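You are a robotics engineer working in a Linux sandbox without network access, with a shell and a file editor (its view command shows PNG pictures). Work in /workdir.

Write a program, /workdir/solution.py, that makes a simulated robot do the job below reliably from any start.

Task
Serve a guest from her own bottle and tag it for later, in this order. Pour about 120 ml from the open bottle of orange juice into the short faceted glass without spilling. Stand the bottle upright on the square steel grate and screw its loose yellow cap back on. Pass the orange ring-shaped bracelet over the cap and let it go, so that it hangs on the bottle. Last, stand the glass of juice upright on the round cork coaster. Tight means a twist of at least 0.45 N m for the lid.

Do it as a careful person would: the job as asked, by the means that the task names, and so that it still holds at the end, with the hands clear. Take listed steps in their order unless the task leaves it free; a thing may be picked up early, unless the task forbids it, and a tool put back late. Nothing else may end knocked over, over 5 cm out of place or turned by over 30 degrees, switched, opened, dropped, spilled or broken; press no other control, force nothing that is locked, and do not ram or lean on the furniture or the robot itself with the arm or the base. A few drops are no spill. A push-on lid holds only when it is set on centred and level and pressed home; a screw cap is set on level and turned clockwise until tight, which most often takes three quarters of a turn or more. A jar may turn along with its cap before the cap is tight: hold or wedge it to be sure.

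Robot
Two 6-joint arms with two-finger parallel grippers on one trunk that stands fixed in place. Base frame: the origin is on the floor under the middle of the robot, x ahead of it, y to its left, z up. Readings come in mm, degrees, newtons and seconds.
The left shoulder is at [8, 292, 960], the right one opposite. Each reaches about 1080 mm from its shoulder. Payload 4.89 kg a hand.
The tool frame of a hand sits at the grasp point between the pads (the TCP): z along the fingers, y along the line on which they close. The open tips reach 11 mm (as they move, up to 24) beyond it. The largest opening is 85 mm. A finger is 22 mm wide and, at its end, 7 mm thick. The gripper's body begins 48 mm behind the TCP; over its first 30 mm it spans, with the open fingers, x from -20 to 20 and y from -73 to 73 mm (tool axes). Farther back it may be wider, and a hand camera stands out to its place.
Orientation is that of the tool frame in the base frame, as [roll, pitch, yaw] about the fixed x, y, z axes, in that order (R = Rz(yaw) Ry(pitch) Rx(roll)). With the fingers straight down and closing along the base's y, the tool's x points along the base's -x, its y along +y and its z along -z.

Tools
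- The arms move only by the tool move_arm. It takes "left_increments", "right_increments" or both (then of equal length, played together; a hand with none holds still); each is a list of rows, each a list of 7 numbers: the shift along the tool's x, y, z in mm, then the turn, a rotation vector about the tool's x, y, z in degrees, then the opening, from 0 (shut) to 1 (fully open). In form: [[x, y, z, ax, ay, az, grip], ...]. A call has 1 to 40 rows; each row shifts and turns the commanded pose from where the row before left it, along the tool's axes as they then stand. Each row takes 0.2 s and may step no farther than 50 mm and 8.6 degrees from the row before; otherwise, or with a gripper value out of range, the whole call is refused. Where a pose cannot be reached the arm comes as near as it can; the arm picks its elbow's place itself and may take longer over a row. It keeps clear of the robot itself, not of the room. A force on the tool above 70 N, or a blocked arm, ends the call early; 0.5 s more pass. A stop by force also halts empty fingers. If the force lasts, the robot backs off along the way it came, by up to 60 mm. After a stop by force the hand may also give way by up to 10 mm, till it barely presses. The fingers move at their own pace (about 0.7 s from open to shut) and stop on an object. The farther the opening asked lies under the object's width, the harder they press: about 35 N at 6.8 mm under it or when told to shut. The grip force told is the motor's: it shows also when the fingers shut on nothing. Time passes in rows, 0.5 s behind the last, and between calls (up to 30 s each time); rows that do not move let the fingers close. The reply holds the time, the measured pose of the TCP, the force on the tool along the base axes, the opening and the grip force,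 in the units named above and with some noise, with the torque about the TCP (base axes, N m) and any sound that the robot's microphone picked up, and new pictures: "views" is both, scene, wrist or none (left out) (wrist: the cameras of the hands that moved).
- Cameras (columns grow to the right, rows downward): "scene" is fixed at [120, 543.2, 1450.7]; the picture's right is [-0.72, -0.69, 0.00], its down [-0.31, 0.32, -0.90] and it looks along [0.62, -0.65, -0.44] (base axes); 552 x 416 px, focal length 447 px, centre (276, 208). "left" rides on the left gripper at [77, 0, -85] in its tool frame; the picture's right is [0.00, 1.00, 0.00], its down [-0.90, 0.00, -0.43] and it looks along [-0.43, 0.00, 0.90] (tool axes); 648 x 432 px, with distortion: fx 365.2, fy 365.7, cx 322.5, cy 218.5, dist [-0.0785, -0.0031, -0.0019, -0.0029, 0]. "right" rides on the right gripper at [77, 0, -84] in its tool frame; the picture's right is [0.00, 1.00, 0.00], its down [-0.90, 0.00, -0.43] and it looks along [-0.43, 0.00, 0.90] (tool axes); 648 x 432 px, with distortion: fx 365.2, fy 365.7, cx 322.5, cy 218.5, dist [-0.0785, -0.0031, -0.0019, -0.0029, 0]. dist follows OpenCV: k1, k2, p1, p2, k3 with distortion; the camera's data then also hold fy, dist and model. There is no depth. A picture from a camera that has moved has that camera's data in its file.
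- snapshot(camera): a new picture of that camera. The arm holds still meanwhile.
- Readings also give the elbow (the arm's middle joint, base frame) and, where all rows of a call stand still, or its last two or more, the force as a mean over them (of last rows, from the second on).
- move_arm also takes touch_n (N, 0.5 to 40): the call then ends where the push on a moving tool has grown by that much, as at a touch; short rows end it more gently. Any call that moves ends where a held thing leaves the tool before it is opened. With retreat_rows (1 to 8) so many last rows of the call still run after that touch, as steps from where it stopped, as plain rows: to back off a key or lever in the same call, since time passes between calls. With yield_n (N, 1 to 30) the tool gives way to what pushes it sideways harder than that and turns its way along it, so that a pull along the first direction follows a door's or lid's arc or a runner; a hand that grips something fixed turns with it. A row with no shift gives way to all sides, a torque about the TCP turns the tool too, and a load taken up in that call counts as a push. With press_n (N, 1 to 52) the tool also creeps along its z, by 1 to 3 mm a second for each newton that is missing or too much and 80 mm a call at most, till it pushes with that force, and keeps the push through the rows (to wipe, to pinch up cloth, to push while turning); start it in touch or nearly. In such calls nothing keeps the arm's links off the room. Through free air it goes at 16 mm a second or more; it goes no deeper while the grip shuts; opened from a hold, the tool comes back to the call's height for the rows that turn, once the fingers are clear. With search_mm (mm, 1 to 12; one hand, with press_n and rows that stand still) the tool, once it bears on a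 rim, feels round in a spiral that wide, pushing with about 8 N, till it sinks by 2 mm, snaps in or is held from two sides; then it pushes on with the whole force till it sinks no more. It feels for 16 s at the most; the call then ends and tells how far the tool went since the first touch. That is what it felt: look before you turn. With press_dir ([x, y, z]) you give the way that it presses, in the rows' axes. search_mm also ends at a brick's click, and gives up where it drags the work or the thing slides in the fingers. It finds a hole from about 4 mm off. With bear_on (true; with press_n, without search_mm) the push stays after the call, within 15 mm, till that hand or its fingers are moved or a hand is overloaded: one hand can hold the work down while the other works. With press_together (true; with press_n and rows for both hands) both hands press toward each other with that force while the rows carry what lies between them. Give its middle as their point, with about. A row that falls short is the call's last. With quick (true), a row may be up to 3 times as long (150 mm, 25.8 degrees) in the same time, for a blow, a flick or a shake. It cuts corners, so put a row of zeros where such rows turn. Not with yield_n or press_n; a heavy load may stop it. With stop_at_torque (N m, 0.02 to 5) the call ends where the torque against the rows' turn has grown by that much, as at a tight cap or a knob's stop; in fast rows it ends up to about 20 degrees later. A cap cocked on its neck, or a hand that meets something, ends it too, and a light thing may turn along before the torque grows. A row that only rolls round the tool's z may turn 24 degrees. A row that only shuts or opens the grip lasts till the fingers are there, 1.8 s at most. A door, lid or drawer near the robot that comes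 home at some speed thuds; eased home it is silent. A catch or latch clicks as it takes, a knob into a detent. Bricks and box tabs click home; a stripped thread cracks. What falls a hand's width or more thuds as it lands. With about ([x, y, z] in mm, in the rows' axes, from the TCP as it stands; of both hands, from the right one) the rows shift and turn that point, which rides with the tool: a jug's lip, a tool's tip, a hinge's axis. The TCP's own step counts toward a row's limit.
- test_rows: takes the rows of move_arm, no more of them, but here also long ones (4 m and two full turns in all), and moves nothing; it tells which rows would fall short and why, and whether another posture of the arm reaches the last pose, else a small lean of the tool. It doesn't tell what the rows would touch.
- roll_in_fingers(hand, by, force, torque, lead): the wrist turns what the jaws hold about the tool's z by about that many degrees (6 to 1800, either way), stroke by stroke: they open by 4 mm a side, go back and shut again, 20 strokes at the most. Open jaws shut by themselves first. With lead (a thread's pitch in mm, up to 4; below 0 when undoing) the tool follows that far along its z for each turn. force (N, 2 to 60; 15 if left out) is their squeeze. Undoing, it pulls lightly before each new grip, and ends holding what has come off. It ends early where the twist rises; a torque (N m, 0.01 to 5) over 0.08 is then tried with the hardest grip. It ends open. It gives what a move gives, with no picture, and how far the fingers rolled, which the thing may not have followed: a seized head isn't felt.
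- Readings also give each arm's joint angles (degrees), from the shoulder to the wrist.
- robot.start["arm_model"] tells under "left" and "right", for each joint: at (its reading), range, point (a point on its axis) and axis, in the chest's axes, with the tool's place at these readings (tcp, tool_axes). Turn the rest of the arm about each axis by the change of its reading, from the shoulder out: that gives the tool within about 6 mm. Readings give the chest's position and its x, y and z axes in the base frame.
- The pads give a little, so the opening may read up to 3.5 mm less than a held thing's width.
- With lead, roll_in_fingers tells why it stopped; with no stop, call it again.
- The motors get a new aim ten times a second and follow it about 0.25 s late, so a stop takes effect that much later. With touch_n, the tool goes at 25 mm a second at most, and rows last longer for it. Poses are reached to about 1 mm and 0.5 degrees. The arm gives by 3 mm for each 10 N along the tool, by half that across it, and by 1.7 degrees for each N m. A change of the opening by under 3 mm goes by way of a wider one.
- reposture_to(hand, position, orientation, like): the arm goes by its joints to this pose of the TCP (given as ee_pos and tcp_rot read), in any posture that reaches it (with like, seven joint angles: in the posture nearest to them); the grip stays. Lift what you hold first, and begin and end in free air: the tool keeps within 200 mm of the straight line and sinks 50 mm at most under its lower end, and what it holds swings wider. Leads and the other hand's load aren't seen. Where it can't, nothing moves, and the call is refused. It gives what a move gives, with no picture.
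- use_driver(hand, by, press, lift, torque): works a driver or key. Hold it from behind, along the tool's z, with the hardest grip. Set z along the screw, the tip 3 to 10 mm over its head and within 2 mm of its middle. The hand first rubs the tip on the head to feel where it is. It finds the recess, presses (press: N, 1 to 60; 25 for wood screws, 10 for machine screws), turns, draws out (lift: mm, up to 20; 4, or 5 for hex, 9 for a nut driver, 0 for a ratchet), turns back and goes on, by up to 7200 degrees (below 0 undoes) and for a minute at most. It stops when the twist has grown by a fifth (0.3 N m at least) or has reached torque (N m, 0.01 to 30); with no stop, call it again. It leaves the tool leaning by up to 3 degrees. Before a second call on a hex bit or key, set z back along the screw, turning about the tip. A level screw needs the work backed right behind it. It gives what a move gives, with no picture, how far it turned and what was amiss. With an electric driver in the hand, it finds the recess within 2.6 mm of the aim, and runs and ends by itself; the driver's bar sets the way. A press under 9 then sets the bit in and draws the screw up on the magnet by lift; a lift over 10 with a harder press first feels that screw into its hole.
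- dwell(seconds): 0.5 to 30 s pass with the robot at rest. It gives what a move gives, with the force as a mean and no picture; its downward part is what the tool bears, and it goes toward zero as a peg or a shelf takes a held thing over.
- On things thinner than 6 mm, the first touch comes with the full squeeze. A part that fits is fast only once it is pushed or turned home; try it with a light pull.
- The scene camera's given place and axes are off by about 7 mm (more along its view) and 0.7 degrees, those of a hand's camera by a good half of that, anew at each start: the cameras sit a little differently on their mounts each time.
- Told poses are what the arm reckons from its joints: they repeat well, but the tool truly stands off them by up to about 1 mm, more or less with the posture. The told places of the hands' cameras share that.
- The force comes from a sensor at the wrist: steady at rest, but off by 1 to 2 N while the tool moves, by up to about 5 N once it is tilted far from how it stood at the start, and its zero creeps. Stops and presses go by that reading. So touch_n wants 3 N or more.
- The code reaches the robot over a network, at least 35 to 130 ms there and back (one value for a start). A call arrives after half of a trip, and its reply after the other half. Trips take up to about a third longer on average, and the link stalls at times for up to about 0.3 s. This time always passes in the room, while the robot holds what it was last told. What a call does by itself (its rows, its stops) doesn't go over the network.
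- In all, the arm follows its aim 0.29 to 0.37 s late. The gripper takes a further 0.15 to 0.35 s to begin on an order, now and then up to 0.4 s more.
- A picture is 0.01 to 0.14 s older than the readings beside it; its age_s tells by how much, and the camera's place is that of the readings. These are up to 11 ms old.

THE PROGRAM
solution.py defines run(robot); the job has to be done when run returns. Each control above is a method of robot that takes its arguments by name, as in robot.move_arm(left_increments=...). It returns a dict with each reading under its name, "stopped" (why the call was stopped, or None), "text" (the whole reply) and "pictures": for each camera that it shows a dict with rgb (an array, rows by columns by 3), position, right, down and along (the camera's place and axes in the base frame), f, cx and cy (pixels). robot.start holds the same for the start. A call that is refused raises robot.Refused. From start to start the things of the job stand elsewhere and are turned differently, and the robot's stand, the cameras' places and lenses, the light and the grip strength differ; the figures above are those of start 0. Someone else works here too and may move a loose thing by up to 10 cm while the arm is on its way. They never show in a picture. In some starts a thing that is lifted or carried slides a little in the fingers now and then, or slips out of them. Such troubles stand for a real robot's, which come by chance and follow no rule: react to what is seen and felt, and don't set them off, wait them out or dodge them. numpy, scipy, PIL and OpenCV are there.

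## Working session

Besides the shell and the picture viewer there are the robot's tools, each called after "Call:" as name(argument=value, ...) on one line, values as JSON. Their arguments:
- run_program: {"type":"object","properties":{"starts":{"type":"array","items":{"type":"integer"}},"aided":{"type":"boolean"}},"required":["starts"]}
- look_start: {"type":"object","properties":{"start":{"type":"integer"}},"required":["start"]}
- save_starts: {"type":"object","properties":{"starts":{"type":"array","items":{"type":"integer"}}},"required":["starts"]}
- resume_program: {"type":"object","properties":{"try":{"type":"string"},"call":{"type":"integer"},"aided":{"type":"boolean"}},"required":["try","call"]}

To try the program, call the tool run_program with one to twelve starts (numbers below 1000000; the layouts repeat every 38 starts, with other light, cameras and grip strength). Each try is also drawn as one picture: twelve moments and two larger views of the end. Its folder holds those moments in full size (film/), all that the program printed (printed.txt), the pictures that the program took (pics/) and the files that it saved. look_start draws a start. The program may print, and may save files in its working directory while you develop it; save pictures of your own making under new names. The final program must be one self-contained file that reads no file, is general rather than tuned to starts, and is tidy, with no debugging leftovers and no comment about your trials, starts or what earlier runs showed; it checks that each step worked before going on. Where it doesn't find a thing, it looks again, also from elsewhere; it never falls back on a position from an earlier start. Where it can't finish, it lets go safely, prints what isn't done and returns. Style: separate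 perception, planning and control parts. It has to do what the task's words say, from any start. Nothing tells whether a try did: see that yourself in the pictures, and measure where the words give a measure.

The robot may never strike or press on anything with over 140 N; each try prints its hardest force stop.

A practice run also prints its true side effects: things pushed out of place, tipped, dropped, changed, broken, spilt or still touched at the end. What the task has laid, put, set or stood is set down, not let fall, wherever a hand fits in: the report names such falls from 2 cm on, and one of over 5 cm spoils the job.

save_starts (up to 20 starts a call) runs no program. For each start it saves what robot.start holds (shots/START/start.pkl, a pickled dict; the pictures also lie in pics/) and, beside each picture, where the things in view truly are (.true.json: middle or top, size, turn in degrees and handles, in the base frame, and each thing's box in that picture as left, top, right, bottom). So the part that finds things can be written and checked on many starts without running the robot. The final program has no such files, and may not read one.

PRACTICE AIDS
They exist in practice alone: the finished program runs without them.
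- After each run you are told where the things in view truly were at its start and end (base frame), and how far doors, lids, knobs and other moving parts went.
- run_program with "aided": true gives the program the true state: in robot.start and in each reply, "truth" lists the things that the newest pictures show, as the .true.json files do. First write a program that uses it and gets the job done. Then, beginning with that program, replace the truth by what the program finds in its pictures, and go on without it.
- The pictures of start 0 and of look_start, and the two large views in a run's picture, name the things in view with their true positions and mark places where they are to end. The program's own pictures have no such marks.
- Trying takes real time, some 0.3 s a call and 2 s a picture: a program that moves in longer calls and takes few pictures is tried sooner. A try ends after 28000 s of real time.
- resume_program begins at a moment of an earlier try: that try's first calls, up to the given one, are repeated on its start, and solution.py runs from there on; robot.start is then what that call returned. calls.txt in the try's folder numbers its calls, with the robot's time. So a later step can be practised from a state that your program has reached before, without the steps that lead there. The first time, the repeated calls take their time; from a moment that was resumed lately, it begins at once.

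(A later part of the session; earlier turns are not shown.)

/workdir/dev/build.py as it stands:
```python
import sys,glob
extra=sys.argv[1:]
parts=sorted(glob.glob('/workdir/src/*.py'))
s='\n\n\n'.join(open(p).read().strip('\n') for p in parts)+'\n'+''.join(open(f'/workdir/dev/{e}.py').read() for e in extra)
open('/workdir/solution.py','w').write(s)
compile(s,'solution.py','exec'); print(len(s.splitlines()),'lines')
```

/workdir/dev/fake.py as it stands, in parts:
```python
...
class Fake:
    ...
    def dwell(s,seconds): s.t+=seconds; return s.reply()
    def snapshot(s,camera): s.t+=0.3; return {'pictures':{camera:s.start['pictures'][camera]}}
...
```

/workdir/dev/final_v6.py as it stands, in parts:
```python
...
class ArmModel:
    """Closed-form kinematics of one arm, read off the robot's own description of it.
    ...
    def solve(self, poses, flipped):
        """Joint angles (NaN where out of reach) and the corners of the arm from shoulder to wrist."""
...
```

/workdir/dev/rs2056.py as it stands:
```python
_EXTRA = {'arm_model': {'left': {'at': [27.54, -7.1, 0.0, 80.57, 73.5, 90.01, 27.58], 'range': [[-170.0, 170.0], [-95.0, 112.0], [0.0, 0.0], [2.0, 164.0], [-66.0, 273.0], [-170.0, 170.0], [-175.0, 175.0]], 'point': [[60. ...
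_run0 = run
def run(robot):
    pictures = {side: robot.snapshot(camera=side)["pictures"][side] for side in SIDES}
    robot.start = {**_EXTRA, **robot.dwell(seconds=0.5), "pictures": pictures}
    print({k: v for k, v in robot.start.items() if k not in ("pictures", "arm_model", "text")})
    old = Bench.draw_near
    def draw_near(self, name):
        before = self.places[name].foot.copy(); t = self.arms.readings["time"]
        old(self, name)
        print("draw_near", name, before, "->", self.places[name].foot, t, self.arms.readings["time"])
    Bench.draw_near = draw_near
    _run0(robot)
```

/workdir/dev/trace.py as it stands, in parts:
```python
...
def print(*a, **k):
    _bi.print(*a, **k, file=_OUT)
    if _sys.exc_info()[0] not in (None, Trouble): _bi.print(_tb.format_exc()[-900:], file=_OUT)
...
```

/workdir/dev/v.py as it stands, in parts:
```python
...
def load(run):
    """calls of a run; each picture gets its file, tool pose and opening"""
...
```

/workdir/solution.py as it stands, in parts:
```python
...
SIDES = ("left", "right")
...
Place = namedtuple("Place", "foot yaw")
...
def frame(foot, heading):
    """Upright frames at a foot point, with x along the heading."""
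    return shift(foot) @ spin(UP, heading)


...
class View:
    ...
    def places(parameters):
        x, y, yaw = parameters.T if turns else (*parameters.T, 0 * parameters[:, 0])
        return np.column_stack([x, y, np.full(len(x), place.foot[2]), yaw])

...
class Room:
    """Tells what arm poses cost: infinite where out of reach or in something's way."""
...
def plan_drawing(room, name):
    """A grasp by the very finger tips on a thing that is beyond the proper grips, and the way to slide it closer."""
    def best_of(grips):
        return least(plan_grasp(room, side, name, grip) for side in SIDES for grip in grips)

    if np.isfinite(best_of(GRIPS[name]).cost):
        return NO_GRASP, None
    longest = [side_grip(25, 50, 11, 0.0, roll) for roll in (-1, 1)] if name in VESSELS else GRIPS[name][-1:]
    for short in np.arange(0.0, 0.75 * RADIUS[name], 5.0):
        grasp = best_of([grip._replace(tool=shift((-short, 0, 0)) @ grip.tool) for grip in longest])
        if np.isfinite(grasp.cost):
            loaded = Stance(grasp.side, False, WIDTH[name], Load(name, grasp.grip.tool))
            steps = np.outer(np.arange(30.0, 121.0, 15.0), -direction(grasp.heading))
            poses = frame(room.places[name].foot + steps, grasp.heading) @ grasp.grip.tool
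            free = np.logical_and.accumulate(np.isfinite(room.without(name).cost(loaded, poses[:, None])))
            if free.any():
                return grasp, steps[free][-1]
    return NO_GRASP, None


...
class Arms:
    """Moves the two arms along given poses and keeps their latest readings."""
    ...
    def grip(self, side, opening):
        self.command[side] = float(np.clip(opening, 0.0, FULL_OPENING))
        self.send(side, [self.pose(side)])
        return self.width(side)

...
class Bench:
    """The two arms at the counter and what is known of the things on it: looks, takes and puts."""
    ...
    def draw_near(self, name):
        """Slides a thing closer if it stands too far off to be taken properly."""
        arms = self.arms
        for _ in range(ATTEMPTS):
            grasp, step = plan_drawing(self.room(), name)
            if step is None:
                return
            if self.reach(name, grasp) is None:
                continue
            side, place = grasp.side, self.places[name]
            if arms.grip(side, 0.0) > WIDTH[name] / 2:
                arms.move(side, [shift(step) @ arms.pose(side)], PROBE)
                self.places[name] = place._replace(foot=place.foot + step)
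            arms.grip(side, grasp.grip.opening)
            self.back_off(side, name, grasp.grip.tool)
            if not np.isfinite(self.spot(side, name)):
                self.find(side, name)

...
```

```bash
cd /workdir && sed -n 768,1012p solution.py; sed -n 1012,1094p solution.py; python - <<'E'
import pickle,glob
n=0
for f in sorted(glob.glob('runs/*/log.pkl')):
    try: L=pickle.load(open(f,'rb'))
    except Exception as e: continue
    n+=1
    for i,e in enumerate(L):
        t=(e.get('r') or {}).get('text','') if isinstance(e,dict) else ''
        if 'leant' in t:
            print(f,i,e.get('tags'),[l for l in t.splitlines() if 'leant' in l])
print(n)
E
```

```text
    def solve(self, poses, flipped):
        """Joint angles (NaN where out of reach) and the corners of the arm from shoulder to wrist."""
        z = poses[..., :3, 2]
        wrist = poses[..., :3, 3] - self.hand_length * z
        out = wrist - self.base
        with np.errstate(invalid="ignore"):
            radius = np.hypot(out[..., 0], out[..., 1])
            swing = np.degrees(np.arccos(self.offsets[3] / np.where(radius > 170, radius, np.nan)))
            normal = direction(bearing(out) + self.handed * swing)
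            wrist_axis = unit(np.cross(normal, z)) * self.plain * (-1 if flipped else 1)
            span = out - self.wrist_link * wrist_axis - self.offsets[3] * normal
            length = np.linalg.norm(span, axis=-1, keepdims=True)
            along = (self.upper ** 2 - self.fore ** 2 + length ** 2) / (2 * length)
            rise = np.sqrt(self.upper ** 2 - along ** 2)
            upper = (along * span - self.handed * rise * np.cross(normal, span)) / length
            joints = self.zero + self._angles(normal, upper, span - upper, wrist_axis, poses[..., :3, :3])
            joints = self.middle + wrap(joints - self.middle)
        planar = [0 * upper, upper, upper, span, span]
        corners = [self.base + v + self.offsets[i] * normal for v, i in zip(planar, (0, 0, 1, 2, 3))]
        return joints, np.stack(corners + [wrist], -2)

    def swung(self, pose, degrees):
        """Poses of the tool with only the shoulder's first joint turned by so much."""
        return shift(self.base) @ spin(UP, self.senses[0] * degrees) @ shift(-self.base) @ pose


def _link_balls():
    """Balls along the arm: the weights of its corners for each, and the radii."""
    rows, radii = [], []
    for link, first, count, radius in ((0, 0.25, 5, 58.0), (2, 0, 8, 46.0), (3, 0, 3, 52.0), (4, 0.5, 2, 52.0)):
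        for t in np.linspace(first, 1, count):
            rows.append((1 - t) * np.eye(6)[link] + t * np.eye(6)[link + 1])
            radii.append(radius)
    return np.array(rows), np.array(radii)


LINK_WEIGHTS, LINK_RADII = _link_balls()
UPPER_ARM_BALLS = 5
LONG_LINK_BALLS = 11                # those of the upper arm and forearm, which the hand may hit


def hand_balls(opening):
    """Balls (x, y, z, radius) that fill the gripper and its camera, in the tool frame."""
    tip, half = tip_reach(opening), opening / 2
    pairs = [(7, half + 4, tip - 4, 4), (-7, half + 4, tip - 4, 4), (0, half + 8, tip - 22, 11),
             (0, half + 14, tip - 42, 15), (0, half / 2 + 33, -58, 19), (0, 20, -68, 20),
             (-46, 8, -92, 9), (-46, 8, -108, 9)]
    singles = [(0, 0, -105, 38), (0, 0, -135, 39), (0, 0, -170, 41), (0, 0, -205, 42),
               (55, 0, -108, 11), (83, 0, -96, 22)]
    return np.array(pairs + [(x, -y, z, r) for x, y, z, r in pairs] + singles, float)


def load_balls(name):
    """Points on the outside of a thing, as balls of no size, in its own frame."""
    outline = {"bottle": ((36, 0), (41, 12), (41, 85), (41, 160), (29, 190), (20, 212), (18, 232)),
               "glass": ((30, 0), (42, 60), (42, 90))}.get(name, ((RADIUS[name], 0),))
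    around = direction(np.arange(0.0, 360.0, 45.0))
    points = np.vstack([radius * around + height * UP for radius, height in outline])
    return np.column_stack([points, np.zeros(len(points))])


def moved_balls(pose, balls):
    return np.column_stack([transform(pose, balls[:, :3]), balls[:, 3]])


def cylinders_of(name, place):
    """Upright cylinders (x, y, top, radius) that together enclose a standing thing."""
    if name == "bottle":
        parts = [(0, 0, 172, RADIUS[name]), (0, 0, 196, 34), (0, 0, HEIGHT[name], 23)]
    elif name == "grate":
        parts = [(x, y, HEIGHT[name], 21) for x in (-50, 50) for y in (-50, 50)] + [(0, 0, HEIGHT[name], 70)]
    else:
        parts = [(0, 0, HEIGHT[name], RADIUS[name])]
    return moved_balls(frame(*place), np.array(parts, float))


# A thing in a hand: its name and the tool's pose in the thing's frame.
Load = namedtuple("Load", "name tool")
# All that decides how much room an arm takes, apart from the pose of its tool.
Stance = namedtuple("Stance", "side flipped opening load")


class Room:
    """Tells what arm poses cost: infinite where out of reach or in something's way."""

    POST = (0.0, 0.0, 3000.0, 70.0)  # the robot's own column, as a cylinder

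    def __init__(self, models, places, floor=TABLE, balls=np.zeros((0, 4))):
        self.models, self.places, self.floor, self.balls = models, dict(places), floor, balls

    def without(self, *names):
        return Room(self.models, {n: p for n, p in self.places.items() if n not in names}, self.floor, self.balls)

    def having(self, name, place):
        return Room(self.models, {**self.places, name: place}, self.floor, self.balls)

    def beside(self, stance, poses):
        """This room with an arm standing in all of the poses."""
        _, centres, radii = self._body(stance, np.reshape(poses, (-1, 4, 4)))
        balls = np.column_stack([centres.reshape(-1, 3), np.tile(radii, len(centres))])
        return Room(self.models, self.places, self.floor, np.vstack([self.balls, balls[np.isfinite(balls[:, 0])]]))

    def _body(self, stance, poses):
        joints, corners = self.models[stance.side].solve(poses, stance.flipped)
        balls = hand_balls(stance.opening)
        if stance.load:
            balls = np.vstack([balls, moved_balls(np.linalg.inv(stance.load.tool), load_balls(stance.load.name))])
        centres = np.concatenate([LINK_WEIGHTS @ corners, transform(poses, balls[:, :3])], -2)
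        return joints, centres, np.concatenate([LINK_RADII, balls[:, 3]])

    def _strain(self, side, joints):
        limits = self.models[side].limits
        spare = np.minimum(joints - limits[:, 0], limits[:, 1] - joints).min(-1)
        elbow, wrist = joints[..., 2], np.abs(np.sin(np.radians(joints[..., 4])))
        cost = np.maximum(0, 1 - elbow / 40) ** 2 * 4 + np.maximum(0, 1 - wrist / 0.7) ** 2 * 3
        cost += np.maximum(0, 1 - (limits[5, 1] - np.abs(joints[..., 5])) / 16) ** 2 * 2
        return np.where((spare > 3) & (elbow > 9) & (elbow < 152) & (wrist > 0.25), cost, np.inf)

    def in_reach(self, stance, poses):
        return np.isfinite(self._strain(stance.side, self.models[stance.side].solve(poses, stance.flipped)[0]))

    def _crowding(self, centres, radii):
        cylinders = np.vstack([self.POST, *itertools.starmap(cylinders_of, self.places.items())])
        flat = centres.reshape(-1, 3)
        aside = cdist(flat[:, :2], cylinders[:, :2]) - cylinders[:, 3]
        above = flat[:, 2:] - cylinders[:, 2]
        apart = np.hypot(np.maximum(aside, 0), np.maximum(above, 0)) + np.minimum(np.maximum(aside, above), 0)
        things = (apart.min(1).reshape(len(centres), -1) - radii).min(1)
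        table = (centres[..., 2] - radii - self.floor + np.where(radii > 5, -4.0, 1.0))[:, UPPER_ARM_BALLS:]
        links, hand = centres[:, :LONG_LINK_BALLS], centres[:, len(LINK_RADII):]
        own = np.linalg.norm(links[:, :, None] - hand[:, None], axis=-1)
        own = (own - radii[:LONG_LINK_BALLS, None] - radii[len(LINK_RADII):]).min((1, 2))
        robot = own + 10
        if len(self.balls):
            apart = (cdist(flat, self.balls[:, :3]) - self.balls[:, 3]).min(1)
            robot = np.minimum(robot, (apart.reshape(len(centres), -1) - radii).min(1))
        cost = np.maximum(0, 1 - things / 35) ** 2 * 2 + np.maximum(0, 1 - robot / 70) ** 2 * 2
        return np.where((things > 6) & (table.min(1) > 0) & (robot > 20), cost, np.inf)

    def cost(self, stance, ways):
        """The cost of each way (N x K poses): that of its worst pose."""
        joints, centres, radii = self._body(stance, ways)
        cost = self._strain(stance.side, joints)
        cost[(np.abs(np.diff(joints, axis=1)) > 170).any((1, 2))] = np.inf
        open_ways = np.flatnonzero(np.isfinite(cost).all(1))
        for batch in np.array_split(open_ways, 1 + len(open_ways) * ways.shape[1] // 200):
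            if len(batch):
                cost[batch] += self._crowding(np.concatenate(centres[batch]), radii).reshape(len(batch), -1)
        return cost.max(1)

    def leg(self, stance, a, b, swing):
        """Closely spaced poses from a to b, rolling the long way round if the wrist needs it.

        The tool goes straight, or with `swing` the wrist goes on an arc round the shoulder.
        """
        model = self.models[stance.side]

        def poses(twist):
            turn = np.linalg.norm(turn_between(a, b)) + abs(twist)
            count = 2 + int(max(np.linalg.norm(b[:3, 3] - a[:3, 3]) / 20, turn / (4 if swing else 6)))
            path = between(a, b, np.linspace(0, 1, count), twist)
            if swing:
                wrists = (path[:, :3, 3] - model.hand_length * path[:, :3, 2] - model.base) * [1, 1, 0]
                radii, angles = (np.linspace(*ends[[0, -1]], count)
                                 for ends in (np.linalg.norm(wrists, axis=1), bearing(wrists)))
                path[:, :3, 3] += radii[:, None] * direction(angles) - wrists
            return path

        direct = poses(0.0)
        roll = model.solve(direct, stance.flipped)[0][:, 5]
        jump = np.nansum(np.diff(roll) - wrap(np.diff(roll)))
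        if abs(jump) > 180 and not (stance.load and stance.load.name in VESSELS):
            return poses(jump * model.senses[5])
        return direct

    def _risk(self, load, path):
        """What it costs to carry a thing high up, or over the glass."""
        feet = transform(path, np.linalg.inv(load.tool)[None, :3, 3])[:, 0]
        risk = np.sum(feet[:, 2] - TABLE) / (600 if load.name in VESSELS else 3000)
        if "glass" in self.places:
            risk += 0.3 * np.sum(np.linalg.norm((feet - self.places["glass"].foot)[:, :2], axis=1) < 90)
        return risk

    def route(self, stance, start, goal):
        """A free path of closely spaced poses from start to goal, or None."""
        base = self.models[stance.side].base

        def aside(pose, lift, pull):
            return shift(lift * UP - pull * unit((pose[:3, 3] - base) * [1, 1, 0])) @ pose

        def detours():
            yield []
            for lift, pull in sorted(itertools.product((0, 50, 110, 180, 260, 330), (0, 90, 180, 280)), key=sum)[1:]:
                top = min(start[2, 3], goal[2, 3]) + lift
                yield [aside(pose, max(0, top - pose[2, 3]), pull) for pose in (start, goal)]
            chance = np.random.default_rng(0)
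            for tried in range(160):
                middle = shift(chance.normal(0, 130, 3) * [1, 1, 0]) @ between(start, goal, [chance.random()])[0]
                lifts = chance.uniform(0, (200, 300, 200)) * (tried >= 20)
                corners = [aside(pose, up, chance.uniform(0, 120)) for pose, up in zip((start, middle, goal), lifts)]
                yield corners if tried >= 20 else [middle]

        ends = self.cost(stance, np.array([[start], [goal]]))
        if not np.isfinite(ends[1]):
            return None
        best, best_cost = None, np.inf
        for tried, (corners, swing) in enumerate(itertools.product(detours(), (False, True))):
            corners = [start] + corners + [goal]
            path = np.concatenate([self.leg(stance, a, b, swing)[1:] for a, b in zip(corners, corners[1:])])
            cost = 0.02 * len(path) + (self._risk(stance.load, path) if stance.load else 0.0)
            if cost + ends[1] < best_cost:
                away = np.linalg.norm(path[:, :3, 3] - start[:3, 3], axis=1) > (0 if np.isfinite(ends[0]) else 30)
                away[-1] = True
                cost += self.cost(stance, path[None, away.argmax():])[0]
                if cost < best_cost:
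                    best, best_cost = path, cost
            if best is not None and tried >= 87:
                break
        return best


# A way to hold a thing: the wrist posture, the tool's pose in the thing's frame, the opening
# before the fingers close, a cost that ranks it, and the sign that the wrist's roll has to keep
# where it is close to its limit and the thing must not be rolled over.
Grip = namedtuple("Grip", "flipped tool opening cost roll", defaults=(0,))
# A grip used by one arm from one heading.
Grasp = namedtuple("Grasp", "cost side grip heading")
Pour = namedtuple("Pour", "cost grasp heading sense watch")
Screw = namedtuple("Screw", "cost side grip first last")
NO_GRASP = Grasp(np.inf, None, None, None)
NO_POUR = Pour(np.inf, NO_GRASP, None, None, None)

HEADINGS = np.arange(-180.0, 180.0, 5.0)
WIDTH_SLACK = 6.0                   # how far from its width the fingers may stop on a thing
CAMERA_IN_TOOL = np.array([77.0, 0.0, -84.0])
LIFT = 34.0                         # how far a thing is raised before it is carried
AWKWARD = 6.0                       # the cost of a step above which things are better moved first
STEEPEST_TILT = 84.0
RIPPLES = 4.0                       # how much fuller the glass looks while juice runs in
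CAP_PLAY = 0.9                      # how far off the neck's middle the cap still goes on
OVER_ALL_THINGS = TABLE + 245
WORK_AREA = (380.0, -560.0), (1200.0, 600.0)


def side_grip(dip, height, back, cost, roll=0):
def side_grip(dip, height, back, cost, roll=0):
    return Grip(roll == 0, tool_pose(dip, True, -back, height), FULL_OPENING, cost, roll)


def top_grip(name, dip, camera_up, cost):
    """A grip on a flat thing with the lowest corner of the pads just clear of the counter."""
    tip, sin, cos = tip_reach(WIDTH[name]), math.sin(math.radians(dip)), math.cos(math.radians(dip))
    ahead = 11 * sin - tip * cos - 11 * (dip - 45) / 45
    tool = tool_pose(dip, camera_up, ahead, 2 + tip * sin + 11 * cos)
    return Grip(False, tool, min(FULL_OPENING, WIDTH[name] + 24), cost)


LEVEL_GRIPS = [side_grip(0, 95, 0, 0.0), side_grip(0, 95, 6, 1.0)]
GRIPS = {
    "bottle": LEVEL_GRIPS + [side_grip(22, 105, 7, 2.0, roll) for roll in (-1, 1)],
    "glass": [side_grip(16, 41, 5, 0.0), side_grip(12, 44, 5, 0.5), side_grip(8, 47, 6, 1.2),
              side_grip(28, 40, 11, 3.0, -1), side_grip(28, 40, 11, 3.0, 1)],
    "cap": [top_grip("cap", 90, False, 0.0), top_grip("cap", 75, False, 1.0), top_grip("cap", 60, False, 2.0),
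            top_grip("cap", 45, True, 4.0)],
    "ring": [top_grip("ring", 90, False, 0.0), top_grip("ring", 75, False, 0.5), top_grip("ring", 60, False, 1.0),
             top_grip("ring", 48, True, 2.0), top_grip("ring", 38, True, 3.0)],
}


def approach(name, tool):
    """Tool poses in the thing's frame, from where the hand has a good look up to the grip."""
    if HEIGHT[name] < 20:
        steps = [(0, 0, 75), (0, 0, 35), (0, 0, 0)]
    else:
        steps = [(-125, 0, 50 if name == "bottle" else 35), (-75, 0, 0), (-35, 0, 0), (0, 0, 0)]
    return shift(steps) @ tool


def handling_cost(room, side, name, grip, foot, headings):
    """For each heading, the cost of taking the thing from this spot or leaving it there."""
    frames = frame(foot, headings)[:, None]
    under = [n for n, p in room.places.items() if n in BASES and foot[2] > TABLE + 3 and gap(p.foot, foot) < RADIUS[n]]
    empty = Stance(side, grip.flipped, grip.opening, None)
    loaded = Stance(side, grip.flipped, WIDTH[name], Load(name, grip.tool))
    room = room.without(name)
    cost = grip.cost + room.without(*under).cost(empty, frames @ approach(name, grip.tool))
    if grip.roll:
        cost[room.models[side].solve(frames[:, 0] @ grip.tool, grip.flipped)[0][:, 5] * grip.roll < 0] = np.inf
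    possible = np.isfinite(cost)
    cost[possible] += 0.3 * room.cost(loaded, frames[possible] @ shift(LIFT * UP) @ grip.tool)
    return cost


def plan_grasp(room, side, name, grip, near=None):
    """The best heading, near a given one if any, to take a thing from.

    The bottle is taken by its flats and the bracelet beside its chip.
    """
    place = room.places[name]
    if name == "bottle":
        skew = np.repeat(np.arange(-15.0, 16.0, 5.0), 4)
        headings, extra = wrap(place.yaw + np.tile([0, 90, 180, 270], 7) + skew), (skew / 7) ** 2
    elif name == "ring":
        headings, extra = HEADINGS, np.maximum(0, np.abs(wrap(HEADINGS - place.yaw, 180)) - 40) / 15
    else:
        headings, extra = HEADINGS, 0.0
    if near is not None:
        turn = np.abs(wrap(headings - near))
        extra = extra + np.where(turn < 16, turn / 50, np.inf)
    return cheapest(room, side, grip, place.foot, headings,
                    handling_cost(room, side, name, grip, place.foot, headings) + extra)


def plan_setting_down(room, side, name, grip, foot, extra=0.0):
    return cheapest(room, side, grip, foot, HEADINGS, handling_cost(room, side, name, grip, foot, HEADINGS) + extra)


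def cheapest(room, side, grip, foot, headings, costs):
    """The grasp of least cost; among equals, the one that points most nearly away from the shoulder."""
    costs = costs + np.abs(wrap(headings - bearing(foot - room.models[side].base))) / 300
    best = int(np.argmin(costs))
    return Grasp(costs[best], side, grip, headings[best]) if np.isfinite(costs[best]) else NO_GRASP


def least(plans):
    return min(plans, key=lambda plan: plan.cost)


runs/008_start1/log.pkl 8 ['reposture', '_call'] ['the left upper arm leant on something, up to 47 N']
runs/008_start11/log.pkl 9 ['reposture', '_call'] ['the left upper arm leant on something, up to 35 N']
runs/008_start3/log.pkl 9 ['reposture', '_call'] ['the left upper arm leant on something, up to 36 N']
runs/010_start3/log.pkl 8 ['g', 'survey', 'overview', 'set_posture', 'reposture', '_call'] ['the left upper arm leant on something, up to 43 N']
runs/018_start62/log.pkl 232 ['work', 'recover', 'put_aside:ring', 'put_at', 'lower', 'feel', 'follow', 'send', '_call'] ['the right forearm leant on something, up to 80 N']
runs/018_start62/log.pkl 233 ['work', 'recover', 'wait', '_call'] ['the right forearm leant on something, up to 12 N']
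runs/018_start62/log.pkl 234 ['work', 'recover', 'free_hands', 'grip', 'send', '_call'] ['the right forearm leant on something, up to 9 N']
runs/018_start62/log.pkl 235 ['recover', 'put_aside:ring', 'put_at', 'travel', 'go_to_any', 'move', 'follow', 'send', '_call'] ['the right forearm leant on something, up to 9 N']
runs/018_start62/log.pkl 238 ['work', 'recover', 'put_aside:ring', 'put_at', 'lower', 'feel', 'follow', 'send', '_call'] ['the right forearm leant on something, up to 77 N']
runs/018_start62/log.pkl 244 ['work', 'recover', 'put_aside:ring', 'put_at', 'lower', 'feel', 'follow', 'send', '_call'] ['the right forearm leant on something, up to 81 N']
runs/018_start62/log.pkl 246 ['g', 'leave', 'free_hands', 'grip', 'send', '_call'] ['the right forearm leant on something, up to 11 N']
runs/018_start62/log.pkl 247 ['g', 'leave', 'free_hands', 'grip', 'send', '_call'] ['the right forearm leant on something, up to 10 N']
runs/018_start62/log.pkl 248 ['<lambda>', 'put_aside:ring', 'put_at', 'travel', 'go_to_any', 'move', 'follow', 'send', '_call'] ['the right forearm leant on something, up to 10 N']
runs/018_start62/log.pkl 251 ['leave', '<lambda>', 'put_aside:ring', 'put_at', 'lower', 'feel', 'follow', 'send', '_call'] ['the right forearm leant on something, up to 79 N']
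88
```

```bash
cd /workdir && cat > dev/t115.py <<'E'
import pickle,sys,glob,numpy as np
sys.path.insert(0,'/workdir')
import importlib.util
sp=importlib.util.spec_from_file_location('S','/workdir/dev/final_v6.py'); S=importlib.util.module_from_spec(sp); sp.loader.exec_module(S)
from scipy.spatial.transform import Rotation
np.set_printoptions(precision=1,suppress=True,linewidth=200)
st=pickle.load(open('shots/4/start.pkl','rb'))
M={s:S.ArmModel(st,s) for s in S.SIDES}
def pose(p,r):
    T=np.eye(4);T[:3,3]=p;T[:3,:3]=Rotation.from_euler('xyz',r,degrees=True).as_matrix();return T
for p,r in (([1093.9,148.9,949.8],[-179.9,-65.2,-25.2]),([1087.1,151.4,950.1],[-179.9,-65.2,-25.2]),([1033.6,176.0,951.3],[-179.8,-65.4,-25.4])):
    j,c=M['left'].solve(pose(p,r)[None],False); print(j[0]); print(c[0])
# the earlier contact
L=pickle.load(open('runs/018_start62/log.pkl','rb'))
M2={s:S.ArmModel(L[0]['r'],s) for s in S.SIDES}
for i in (231,232,233,234,235,238):
    r=L[i].get('r')
    if r:
        j,c=M2['right'].solve(pose(r['right_ee_pos'],r['right_tcp_rot'])[None],r['right_joint angles'][5]<0); print(i,j[0],c[0,3:].ravel())
# lowest forearm end over logs
rows=[]
for f in sorted(glob.glob('runs/*/log.pkl')):
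    L=pickle.load(open(f,'rb'))
    if not isinstance(L,list) or 'arm_model' not in (L[0].get('r') or {}): continue
    M2={s:S.ArmModel(L[0]['r'],s) for s in S.SIDES}; best=(1e9,)
    for i,e in enumerate(L):
        r=e.get('r')
        if not r or 'left_ee_pos' not in r: continue
        for s in S.SIDES:
            j,c=M2[s].solve(pose(r[s+'_ee_pos'],r[s+'_tcp_rot'])[None],r[s+'_joint angles'][5]<0)
            z=c[0,3,2]
            if z<best[0] and c[0,3,0]>400: best=(round(z,1),f,i,s,j[0].round(0).tolist(),e['tags'][2:6],'leant' in r.get('text',''))
    rows.append(best)
for b in sorted(rows)[:22]: print(b)
E
python dev/t115.py
```

```text
[  3.   78.1  24.6 166.1  70.  170.3]
[[  53.   282.3  960. ]
 [ 468.2  260.4 1047.7]
 [ 475.1  391.3 1047.7]
 [ 857.   371.2  961.9]
 [ 850.4  244.4  961.9]
 [ 894.9  242.1 1051.3]]
[  2.9  75.9  29.  168.4  69.9 170.2]
[[  53.3  282.2  960. ]
 [ 465.   261.7 1063.2]
 [ 471.6  392.6 1063.2]
 [ 849.8  373.6  962.2]
 [ 843.5  246.8  962.2]
 [ 888.1  244.6 1051.6]]
[  1.2  64.6  52.6 180.6  68.3 169.4]
[[  57.3  282.1  960. ]
 [ 441.1  273.9 1142.1]
 [ 443.9  405.  1142.1]
 [ 792.4  397.5  962.7]
 [ 789.7  270.6  962.7]
 [ 834.4  269.6 1052.1]]
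232 [ 31.8  31.8  78.1 111.4  90.3  -8.3] [ 559.7 -101.6 1188.3  492.7    6.3 1188.3  577.7   59.  1191. ]
233 [ 31.8  31.8  78.1 111.4  90.3  -8.3] [ 559.8 -101.7 1188.3  492.8    6.2 1188.3  577.8   58.9 1191. ]
234 [ 31.8  31.8  78.1 111.4  90.3  -8.3] [ 559.8 -101.7 1188.3  492.8    6.2 1188.3  577.8   58.9 1191. ]
235 [ 31.8  32.4  76.2 108.6  90.2  -8.3] [ 565.6  -98.2 1193.4  498.7    9.7 1193.4  583.7   62.4 1193.3]
238 [ 31.5  32.2  75.7 108.7  90.   -8.5] [ 567.5 -100.7 1198.8  501.1    7.5 1198.8  586.4   59.8 1200. ]
(np.float64(966.4), 'runs/011_start1/log.pkl', 36, 'left', [11.0, 74.0, 32.0, 167.0, 108.0, -170.0], ['make_way:glass', 'take:glass', 'g', 'seize:glass'], False)
(np.float64(968.9), 'runs/023_start1008/log.pkl', 234, 'left', [11.0, 77.0, 25.0, 160.0, 61.0, 163.0], ['g', 'seize:glass', 'reach:glass', 'feel'], False)
(np.float64(970.5), 'runs/016_start77/log.pkl', 45, 'left', [2.0, 38.0, 109.0, 203.0, 57.0, 160.0], ['put_at', 'let_stand:glass', '_rel2:glass', 'release:glass'], False)
(np.float64(970.6), 'runs/015_start39/log.pkl', 48, 'left', [2.0, 38.0, 109.0, 203.0, 57.0, 160.0], ['put_at', '_lower2', 'lower', 'feel'], False)
(np.float64(971.0), 'runs/012_start20/log.pkl', 218, 'right', [3.0, 60.0, 61.0, 175.0, 54.0, 157.0], ['g', 'seize:glass', 'reach:glass', 'move'], False)
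(np.float64(971.1), 'runs/012_start1/log.pkl', 45, 'left', [2.0, 38.0, 109.0, 202.0, 57.0, 160.0], ['put_at', 'set_down:glass', '_rel2:glass', 'release:glass'], False)
(np.float64(979.1), 'runs/013_start4/log.pkl', 48, 'left', [21.0, 28.0, 126.0, 245.0, 51.0, 90.0], ['free_hands', 'grip', 'send', '_call'], False)
(np.float64(979.6), 'runs/014_start33/log.pkl', 88, 'left', [38.0, 34.0, 114.0, 238.0, 87.0, -45.0], ['_rel2:cap', 'release:cap', 'back_off:cap', 'move'], False)
(np.float64(995.0), 'runs/015_start57/log.pkl', 218, 'right', [10.0, 74.0, 27.0, 151.0, 71.0, 164.0], ['seize:ring', '_reach2:ring', 'reach:ring', 'feel'], False)
(np.float64(998.3), 'runs/018_start67/log.pkl', 203, 'right', [6.0, 61.0, 55.0, 162.0, 118.0, -156.0], ['g', 'seize:ring', 'reach:ring', 'feel'], False)
(np.float64(1038.6), 'runs/027_start1069/log.pkl', 207, 'right', [-2.0, 66.0, 37.0, 143.0, 72.0, 159.0], ['g', 'seize:ring', 'reach:ring', 'feel'], False)
(np.float64(1039.9), 'runs/016_start56/log.pkl', 209, 'left', [38.0, 63.0, 43.0, 145.0, 73.0, 160.0], ['fetch:ring', 'take:ring', 'g', 'seize:ring'], False)
(np.float64(1045.1), 'runs/015_start43/log.pkl', 211, 'right', [-4.0, 68.0, 33.0, 136.0, 65.0, 149.0], ['seize:ring', '_reach2:ring', 'reach:ring', 'feel'], False)
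(np.float64(1073.7), 'runs/027_start1107/log.pkl', 207, 'right', [-2.0, 64.0, 36.0, 140.0, 73.0, 159.0], ['g', 'seize:ring', 'reach:ring', 'move'], False)
(np.float64(1077.5), 'runs/015_start45/log.pkl', 49, 'left', [1.0, 54.0, 57.0, 10.0, -51.0, -6.0], ['_ls2:glass', 'let_stand:glass', '_rel2:glass', 'release:glass'], False)
(np.float64(1078.5), 'runs/023_start1010/log.pkl', 40, 'left', [3.0, 63.0, 37.0, 13.0, -32.0, 1.0], ['<genexpr>:glass', 'go_to_see', 'go_to_any', 'move'], False)
(np.float64(1083.8), 'runs/016_start59/log.pkl', 252, 'left', [-1.0, 59.0, 45.0, -27.0, -25.0, -38.0], ['g', 'seize:glass', 'reach:glass', 'move'], False)
(np.float64(1084.5), 'runs/023_start1003/log.pkl', 205, 'left', [47.0, 54.0, 54.0, 138.0, 86.0, -7.0], ['fetch:ring', 'take:ring', 'g', 'seize:ring'], False)
(np.float64(1084.6), 'runs/023_start1000/log.pkl', 250, 'right', [2.0, 37.0, 87.0, 152.0, 99.0, 15.0], ['g', 'seize:ring', 'reach:ring', 'feel'], False)
(np.float64(1084.6), 'runs/023_start1030/log.pkl', 239, 'right', [-1.0, 15.0, 122.0, 166.0, 82.0, -14.0], ['fetch:ring', 'take:ring', 'g', 'seize:ring'], False)
(np.float64(1085.3), 'runs/023_start1029/log.pkl', 212, 'right', [11.0, 40.0, 81.0, 149.0, 100.0, 18.0], ['fetch:ring', 'take:ring', 'g', 'seize:ring'], False)
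(np.float64(1086.0), 'runs/012_start3/log.pkl', 139, 'left', [25.0, 34.0, 91.0, 155.0, 85.0, -8.0], ['g', 'seize:cap', 'reach:cap', 'feel'], False)
```

```bash
cd /workdir && grep -n "side_grip(25, 50, 11\|shift(step) @ arms.pose(side)\], PROBE" src/*.py && sed -i 's/side_grip(25, 50, 11, 0.0, roll)/side_grip(27, 50, 11, 0.0, roll)/; s/arms.move(side, \[shift(step) @ arms.pose(side)\], PROBE)/arms.move(side, [shift(step) @ arms.pose(side)], CREEP)/' src/*.py && python dev/build.py && python dev/lint.py; cp solution.py dev/final_v7.py; diff dev/final_v6.py dev/final_v7.py
cat > dev/t116.py <<'E'
import pickle,numpy as np,importlib.util
sp=importlib.util.spec_from_file_location('S','/workdir/dev/final_v7.py'); S=importlib.util.module_from_spec(sp); sp.loader.exec_module(S)
np.set_printoptions(precision=1,suppress=True,linewidth=200)
st=pickle.load(open('shots/4/start.pkl','rb'))
M={s:S.ArmModel(st,s) for s in S.SIDES}
P=lambda x,y,a=0.:S.Place(np.array([x,y,900.]),a)
for gx in (1112,1122,1132,1142):
    pl=dict(bottle=P(1000,-346,-162),glass=P(gx,138),grate=P(777,-63,93),ring=P(644,-258),coaster=P(635,186),cap=P(798,-186))
    g,step=S.plan_drawing(S.Room(M,pl),'glass')
    if step is None: print(gx,None); continue
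    j,c=M[g.side].solve((S.frame(pl['glass'].foot,g.heading)@g.grip.tool)[None],False)
    print(gx,g.side,g.heading,g.grip.tool[:3,3],step,j[0],c[0,3])
E
python dev/t116.py
python - <<'E'
s=open('/workdir/dev/rs2056.py').read()
head=s[:s.index('_run0 = run')]
open('/workdir/dev/rs2056c.py','w').write(head+'''
def run(robot):
    np.set_printoptions(precision=1, suppress=True, linewidth=200)
    pictures = {side: robot.snapshot(camera=side)["pictures"][side] for side in SIDES}
    robot.start = {**_EXTRA, **robot.dwell(seconds=0.5), "pictures": pictures}
    old = Arms._call
    def _call(self, control, **kw):
        stopped = old(self, control, **kw); r = self.readings
        print(control, stopped, r["time"], r["left_ee_pos"], r["left_grip_width"], r["left_joint angles"], [l for l in r["text"].splitlines() if "leant" in l])
        return stopped
    Arms._call = _call
    b = Bench(robot)
    P = lambda x, y, a=0.: Place(np.array([x, y, 900.]), a)
    b.places = dict(bottle=P(1000,-346,-162), glass=P(1122,138), grate=P(777,-63,93), ring=P(644,-258), coaster=P(635,186), cap=P(798,-186))
    b.draw_near("glass")
    print(b.places["glass"])
''')
E
python dev/build.py rs2056c
```

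```text
src/d_plan_tasks.py:126:    longest = [side_grip(25, 50, 11, 0.0, roll) for roll in (-1, 1)] if name in VESSELS else GRIPS[name][-1:]
src/f_bench.py:308:                arms.move(side, [shift(step) @ arms.pose(side)], PROBE)
2445 lines
unused ['__init__', 'run']
local unused grate_curves {'eye'}
undefined set()
1113c1113
<     longest = [side_grip(25, 50, 11, 0.0, roll) for roll in (-1, 1)] if name in VESSELS else GRIPS[name][-1:]
---
>     longest = [side_grip(27, 50, 11, 0.0, roll) for roll in (-1, 1)] if name in VESSELS else GRIPS[name][-1:]
1904c1904
<                 arms.move(side, [shift(step) @ arms.pose(side)], PROBE)
---
>                 arms.move(side, [shift(step) @ arms.pose(side)], CREEP)
1112 None
1122 left -25.0 [-16.   0.  50.] [-108.8   50.7   -0. ] [  3.4  83.9  11.  156.1  70.8 169.8] [871.5 365.4 972.2]
1132 left -25.0 [-26.   0.  50.] [-108.8   50.7   -0. ] [  3.1  83.8  11.1 156.1  70.6 169.6] [871.7 369.5 972.3]
1142 left -25.0 [-36.   0.  50.] [-108.8   50.7   -0. ] [  2.8  83.8  11.1 156.1  70.3 169.5] [871.9 373.5 972.3]
2464 lines
```

Call:
resume_program(try="034_start2056", call=63)

```text
start 2056: the program ran to its end; ended at 170 s after 18 calls; force stops 0; side effects: none; picture: runs/036_start2056/film.png
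truly, at the start (base frame, mm): orange juice bottle middle [1000.0, -346.0, 1016.0], turned -162.0 degrees; faceted glass middle [1044.0, 177.0, 945.0], turned -145.0 degrees; drip tray grate middle [777.0, -63.0, 907.0], turned 93.0 degrees; guest bracelet middle [644.0, -258.0, 907.0], turned -107.0 degrees; coaster middle [635.0, 186.0, 903.0], turned 111.0 degrees
truly, at the end (base frame, mm): orange juice bottle middle [1000.0, -346.0, 1016.0], turned -162.0 degrees; faceted glass middle [1013.0, 184.0, 945.0], turned -144.0 degrees; drip tray grate middle [777.0, -63.0, 907.0], turned 93.0 degrees; guest bracelet middle [644.0, -258.0, 907.0], turned -107.0 degrees; coaster middle [635.0, 186.0, 903.0], turned 111.0 degrees
move_arm None 127.4 [600.2, 320.6, 1290.1] 85.1 [0.9, -4.2, 0.0, 82.1, -32.3, -100.1, 3.8] []
reposture_to None 132.0 [400.2, 239.5, 1290.1] 85.1 [7.4, -13.2, 0.0, 79.4, 66.0, 89.7, 7.3] []
move_arm None 137.1 [990.7, 202.7, 986.3] 85.1 [-0.6, 54.6, 0.0, 65.8, 181.0, 67.4, 167.7] []
move_arm None 138.2 [989.5, 198.5, 985.4] 85.1 [-0.2, 54.6, 0.0, 65.9, 181.4, 67.9, 167.9] []
move_arm None 141.0 [1029.1, 185.2, 949.7] 85.1 [-0.6, 63.4, 0.0, 53.2, 175.5, 62.9, 164.8] []
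move_arm None 145.0 [1092.7, 147.6, 950.9] 85.1 [2.1, 78.2, 0.0, 22.5, 160.8, 65.3, 166.8] []
move_arm None 147.1 [1092.6, 147.9, 950.8] 68.8 [2.1, 78.2, 0.0, 22.6, 161.0, 65.4, 166.9] []
move_arm None 152.9 [1058.3, 165.1, 950.8] 68.8 [1.0, 68.9, 0.0, 41.8, 170.5, 64.4, 166.2] []
move_arm None 158.6 [1021.7, 181.8, 950.9] 68.8 [-0.3, 62.4, 0.0, 55.4, 177.4, 63.4, 165.6] []
move_arm None 164.3 [984.3, 199.6, 950.9] 68.8 [-1.8, 57.0, 0.0, 66.6, 182.6, 61.7, 164.4] []
move_arm None 165.7 [984.2, 199.6, 950.9] 85.1 [-1.7, 57.0, 0.0, 66.7, 183.0, 61.9, 164.1] []
move_arm None 169.6 [876.1, 262.3, 985.4] 85.1 [-7.8, 41.1, 0.0, 92.5, 190.9, 56.6, 160.8] []
Place(foot=array([1004.6,  185.3,  900. ]), yaw=0.0)
```

```bash
cd /workdir && cp dev/final_v7.py solution.py
```

```text
(no output)
```

```bash
cd /workdir && cmp solution.py dev/final_v7.py && echo same && tail -8 solution.py
```

```text
same


def run(robot):
    job = Job(robot)
    job.work()
    job.leave()
    for words, _ in job.open_steps():
        print(f"Not done: {words}.")
```

Call:
run_program(starts=[2069,2073,2074,2075,2076,2077,2078,2079,2080,2081,2082,2083])

```text
start 2069: the program ran to its end; ended at 353 s after 235 calls; force stops 0; side effects: none; picture: runs/037_start2069/film.png
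truly, at the start (base frame, mm): orange juice bottle middle [988.0, 199.0, 1016.0], turned -147.0 degrees; faceted glass middle [862.0, 229.0, 945.0], turned 37.0 degrees; drip tray grate middle [634.0, -7.0, 907.0], turned 94.0 degrees; guest bracelet middle [767.0, -144.0, 907.0], turned -179.0 degrees; coaster middle [639.0, 149.0, 903.0], turned 83.0 degrees
truly, at the end (base frame, mm): orange juice bottle middle [636.0, -9.0, 1030.0], turned -129.0 degrees; faceted glass middle [639.0, 147.0, 951.0], turned 47.0 degrees; drip tray grate middle [634.0, -7.0, 907.0], turned 94.0 degrees; guest bracelet middle [637.0, -10.0, 1102.0], turned 37.0 degrees; coaster middle [639.0, 149.0, 903.0], turned 83.0 degrees; lid middle [636.0, -9.0, 1143.0], turned 2.0 degrees
The glass holds about 115 ml.
The cap is tightened with 0.74 N m.

start 2073: the program ran to its end; ended at 358 s after 231 calls; force stops 0; side effects: none; picture: runs/037_start2073/film.png
truly, at the start (base frame, mm): orange juice bottle middle [537.0, -20.0, 1016.0], turned -80.0 degrees; faceted glass middle [850.0, -120.0, 945.0], turned 169.0 degrees; drip tray grate middle [695.0, 51.0, 907.0], turned -52.0 degrees; guest bracelet middle [705.0, -333.0, 907.0], turned -128.0 degrees; coaster middle [811.0, 237.0, 903.0], turned -111.0 degrees
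truly, at the end (base frame, mm): orange juice bottle middle [695.0, 52.0, 1030.0], turned -61.0 degrees; faceted glass middle [809.0, 238.0, 951.0], turned -93.0 degrees; drip tray grate middle [695.0, 51.0, 907.0], turned -52.0 degrees; guest bracelet middle [692.0, 52.0, 1101.0], turned -96.0 degrees; coaster middle [811.0, 237.0, 903.0], turned -111.0 degrees
The glass holds about 121 ml.
The cap is tightened with 0.67 N m.

start 2074: the program ran to its end; ended at 342 s after 217 calls; force stops 0; side effects: none; picture: runs/037_start2074/film.png
truly, at the start (base frame, mm): orange juice bottle middle [993.0, -31.0, 1016.0], turned -80.0 degrees; faceted glass middle [1051.0, -154.0, 945.0], turned -129.0 degrees; drip tray grate middle [565.0, -260.0, 907.0], turned 68.0 degrees; guest bracelet middle [838.0, -430.0, 907.0], turned 83.0 degrees; coaster middle [556.0, 134.0, 903.0], turned -68.0 degrees
truly, at the end (base frame, mm): orange juice bottle middle [558.0, -252.0, 1030.0], turned -58.0 degrees; faceted glass middle [552.0, 130.0, 951.0], turned -99.0 degrees; drip tray grate middle [565.0, -260.0, 907.0], turned 68.0 degrees; guest bracelet middle [559.0, -251.0, 1102.0], turned 165.0 degrees; coaster middle [556.0, 134.0, 903.0], turned -68.0 degrees; lid middle [558.0, -252.0, 1143.0], turned -107.0 degrees
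The glass holds about 116 ml.
The cap is tightened with 0.75 N m.

start 2075: the program ran to its end; ended at 346 s after 220 calls; force stops 0; side effects: none; picture: runs/037_start2075/film.png
truly, at the start (base frame, mm): orange juice bottle middle [1042.0, -171.0, 1016.0], turned -117.0 degrees; faceted glass middle [933.0, 2.0, 945.0], turned -76.0 degrees; drip tray grate middle [682.0, 85.0, 907.0], turned 125.0 degrees; guest bracelet middle [707.0, -442.0, 907.0], turned -46.0 degrees; coaster middle [668.0, 260.0, 903.0], turned 21.0 degrees
truly, at the end (base frame, mm): orange juice bottle middle [682.0, 83.0, 1030.0], turned -65.0 degrees; faceted glass middle [669.0, 256.0, 951.0], turned -81.0 degrees; drip tray grate middle [682.0, 85.0, 907.0], turned 125.0 degrees; guest bracelet middle [681.0, 80.0, 1100.0], turned -5.0 degrees; coaster middle [668.0, 260.0, 903.0], turned 21.0 degrees; lid middle [682.0, 83.0, 1143.0], turned 26.0 degrees
The glass holds about 123 ml.
The cap is tightened with 0.67 N m.

start 2076: the program ran to its end; ended at 316 s after 201 calls; force stops 0; side effects: none; picture: runs/037_start2076/film.png
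truly, at the start (base frame, mm): orange juice bottle middle [992.0, -199.0, 1016.0], turned -137.0 degrees; faceted glass middle [921.0, 43.0, 945.0], turned 145.0 degrees; drip tray grate middle [439.0, 3.0, 907.0], turned 10.0 degrees; guest bracelet middle [653.0, -304.0, 907.0], turned -98.0 degrees; coaster middle [779.0, 314.0, 903.0], turned 1.0 degrees; lid middle [600.0, -89.0, 907.0], turned -90.0 degrees
truly, at the end (base frame, mm): orange juice bottle middle [439.0, 6.0, 1030.0], turned -139.0 degrees; faceted glass middle [784.0, 313.0, 951.0], turned 161.0 degrees; drip tray grate middle [439.0, 3.0, 907.0], turned 10.0 degrees; guest bracelet middle [438.0, 4.0, 1101.0], turned -55.0 degrees; coaster middle [779.0, 314.0, 903.0], turned 1.0 degrees; lid middle [439.0, 6.0, 1143.0], turned 31.0 degrees
The glass holds about 116 ml.
The cap is tightened with 0.63 N m.

start 2077: the program ran to its end; ended at 338 s after 220 calls; force stops 0; side effects: none; picture: runs/037_start2077/film.png
truly, at the start (base frame, mm): orange juice bottle middle [811.0, -33.0, 1016.0], turned 18.0 degrees; faceted glass middle [976.0, 58.0, 945.0], turned 127.0 degrees; drip tray grate middle [594.0, 10.0, 907.0], turned -90.0 degrees; guest bracelet middle [786.0, -314.0, 907.0], turned -156.0 degrees; coaster middle [584.0, 287.0, 903.0], turned -1.0 degrees; lid middle [564.0, -100.0, 907.0], turned -90.0 degrees
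truly, at the end (base frame, mm): orange juice bottle middle [592.0, 9.0, 1030.0], turned 40.0 degrees; faceted glass middle [585.0, 286.0, 951.0], turned 141.0 degrees; drip tray grate middle [594.0, 10.0, 907.0], turned -90.0 degrees; guest bracelet middle [592.0, 12.0, 1100.0], turned -171.0 degrees; coaster middle [584.0, 287.0, 903.0], turned -1.0 degrees; lid middle [592.0, 9.0, 1143.0], turned -57.0 degrees
The glass holds about 111 ml.
The cap is tightened with 0.70 N m.

start 2078: the program ran to its end; ended at 304 s after 202 calls; force stops 0; side effects: none; picture: runs/037_start2078/film.png
truly, at the start (base frame, mm): orange juice bottle middle [811.0, -454.0, 1016.0], turned -154.0 degrees; faceted glass middle [946.0, 5.0, 945.0], turned 53.0 degrees; drip tray grate middle [647.0, -183.0, 907.0], turned -52.0 degrees; guest bracelet middle [596.0, -336.0, 907.0], turned -179.0 degrees; coaster middle [655.0, 0.0, 903.0], turned 34.0 degrees
truly, at the end (base frame, mm): orange juice bottle middle [645.0, -180.0, 1030.0], turned -150.0 degrees; faceted glass middle [656.0, 0.0, 951.0], turned 43.0 degrees; drip tray grate middle [647.0, -183.0, 907.0], turned -52.0 degrees; guest bracelet middle [645.0, -180.0, 1102.0], turned 170.0 degrees; coaster middle [655.0, 0.0, 903.0], turned 34.0 degrees; lid middle [645.0, -180.0, 1143.0], turned 20.0 degrees
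The glass holds about 120 ml.
The cap is tightened with 0.65 N m.

start 2079: the program ran to its end; ended at 337 s after 226 calls; force stops 0; side effects: none; picture: runs/037_start2079/film.png
truly, at the start (base frame, mm): orange juice bottle middle [1016.0, -121.0, 1016.0], turned 79.0 degrees; faceted glass middle [896.0, 123.0, 945.0], turned -4.0 degrees; drip tray grate middle [593.0, 126.0, 907.0], turned 165.0 degrees; guest bracelet middle [536.0, -380.0, 907.0], turned 104.0 degrees; coaster middle [775.0, 290.0, 903.0], turned -177.0 degrees
truly, at the end (base frame, mm): orange juice bottle middle [595.0, 128.0, 1030.0], turned 131.0 degrees; faceted glass middle [776.0, 289.0, 951.0], turned 11.0 degrees; drip tray grate middle [593.0, 126.0, 907.0], turned 165.0 degrees; guest bracelet middle [595.0, 129.0, 1100.0], turned 164.0 degrees; coaster middle [775.0, 290.0, 903.0], turned -177.0 degrees; lid middle [595.0, 128.0, 1143.0], turned 25.0 degrees
The glass holds about 121 ml.
The cap is tightened with 0.64 N m.

start 2080: the program ran to its end; ended at 326 s after 220 calls; force stops 0; side effects: none; picture: runs/037_start2080/film.png
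truly, at the start (base frame, mm): orange juice bottle middle [994.0, -37.0, 1016.0], turned -112.0 degrees; faceted glass middle [859.0, 224.0, 945.0], turned 18.0 degrees; drip tray grate middle [653.0, 183.0, 907.0], turned 91.0 degrees; guest bracelet middle [475.0, -262.0, 907.0], turned -81.0 degrees; coaster middle [438.0, 272.0, 903.0], turned -104.0 degrees; lid middle [600.0, 18.0, 907.0], turned -90.0 degrees
truly, at the end (base frame, mm): orange juice bottle middle [648.0, 180.0, 1030.0], turned -112.0 degrees; faceted glass middle [440.0, 272.0, 951.0], turned 53.0 degrees; drip tray grate middle [653.0, 183.0, 907.0], turned 91.0 degrees; guest bracelet middle [646.0, 179.0, 1101.0], turned -60.0 degrees; coaster middle [438.0, 272.0, 903.0], turned -104.0 degrees; lid middle [648.0, 180.0, 1143.0], turned 24.0 degrees
The glass holds about 123 ml.
The cap is tightened with 0.67 N m.

start 2081: the program ran to its end; ended at 371 s after 234 calls; force stops 0; side effects: none; picture: runs/037_start2081/film.png
truly, at the start (base frame, mm): orange juice bottle middle [928.0, -68.0, 1016.0], turned -64.0 degrees; faceted glass middle [1078.0, 271.0, 945.0], turned 148.0 degrees; drip tray grate middle [879.0, 177.0, 907.0], turned -140.0 degrees; guest bracelet middle [1005.0, -305.0, 907.0], turned 23.0 degrees; coaster middle [621.0, 171.0, 903.0], turned -42.0 degrees
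truly, at the end (base frame, mm): orange juice bottle middle [882.0, 176.0, 1030.0], turned 21.0 degrees; faceted glass middle [621.0, 171.0, 951.0], turned 130.0 degrees; drip tray grate middle [879.0, 177.0, 907.0], turned -140.0 degrees; guest bracelet middle [885.0, 177.0, 1101.0], turned 90.0 degrees; coaster middle [622.0, 171.0, 903.0], turned -42.0 degrees; lid middle [882.0, 176.0, 1143.0], turned 25.0 degrees
truly, parts that move: lane six cup carrier slides from 0 (shut) to 607 (open) mm: 0 at the start, 0 to 0 on the way, 0 at the end
The glass holds about 112 ml.
The cap is tightened with 0.74 N m.

start 2082: the program ran to its end; ended at 340 s after 219 calls; force stops 0; side effects: none; picture: runs/037_start2082/film.png
truly, at the start (base frame, mm): orange juice bottle middle [966.0, -384.0, 1016.0], turned 143.0 degrees; faceted glass middle [1021.0, 109.0, 945.0], turned 52.0 degrees; drip tray grate middle [730.0, -106.0, 907.0], turned -90.0 degrees; guest bracelet middle [566.0, -215.0, 907.0], turned 138.0 degrees; coaster middle [849.0, 223.0, 903.0], turned 59.0 degrees
truly, at the end (base frame, mm): orange juice bottle middle [732.0, -106.0, 1030.0], turned -153.0 degrees; faceted glass middle [847.0, 222.0, 951.0], turned 49.0 degrees; drip tray grate middle [730.0, -106.0, 907.0], turned -90.0 degrees; guest bracelet middle [733.0, -105.0, 1102.0], turned 166.0 degrees; coaster middle [849.0, 223.0, 903.0], turned 59.0 degrees
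The glass holds about 113 ml.
The cap is tightened with 0.64 N m.

start 2083: the program ran to its end; ended at 373 s after 244 calls; force stops 0; side effects: none; picture: runs/037_start2083/film.png
truly, at the start (base frame, mm): orange juice bottle middle [837.0, 147.0, 1016.0], turned 159.0 degrees; faceted glass middle [1001.0, 121.0, 945.0], turned -165.0 degrees; drip tray grate middle [529.0, 45.0, 907.0], turned 94.0 degrees; guest bracelet middle [833.0, -379.0, 907.0], turned -8.0 degrees; coaster middle [823.0, 283.0, 903.0], turned 65.0 degrees
truly, at the end (base frame, mm): orange juice bottle middle [525.0, 46.0, 1030.0], turned 144.0 degrees; faceted glass middle [822.0, 283.0, 951.0], turned -160.0 degrees; drip tray grate middle [529.0, 45.0, 907.0], turned 94.0 degrees; guest bracelet middle [524.0, 46.0, 1100.0], turned 24.0 degrees; coaster middle [823.0, 283.0, 903.0], turned 65.0 degrees; lid middle [525.0, 46.0, 1143.0], turned 16.0 degrees
The glass holds about 119 ml.
The cap is tightened with 0.75 N m.
```

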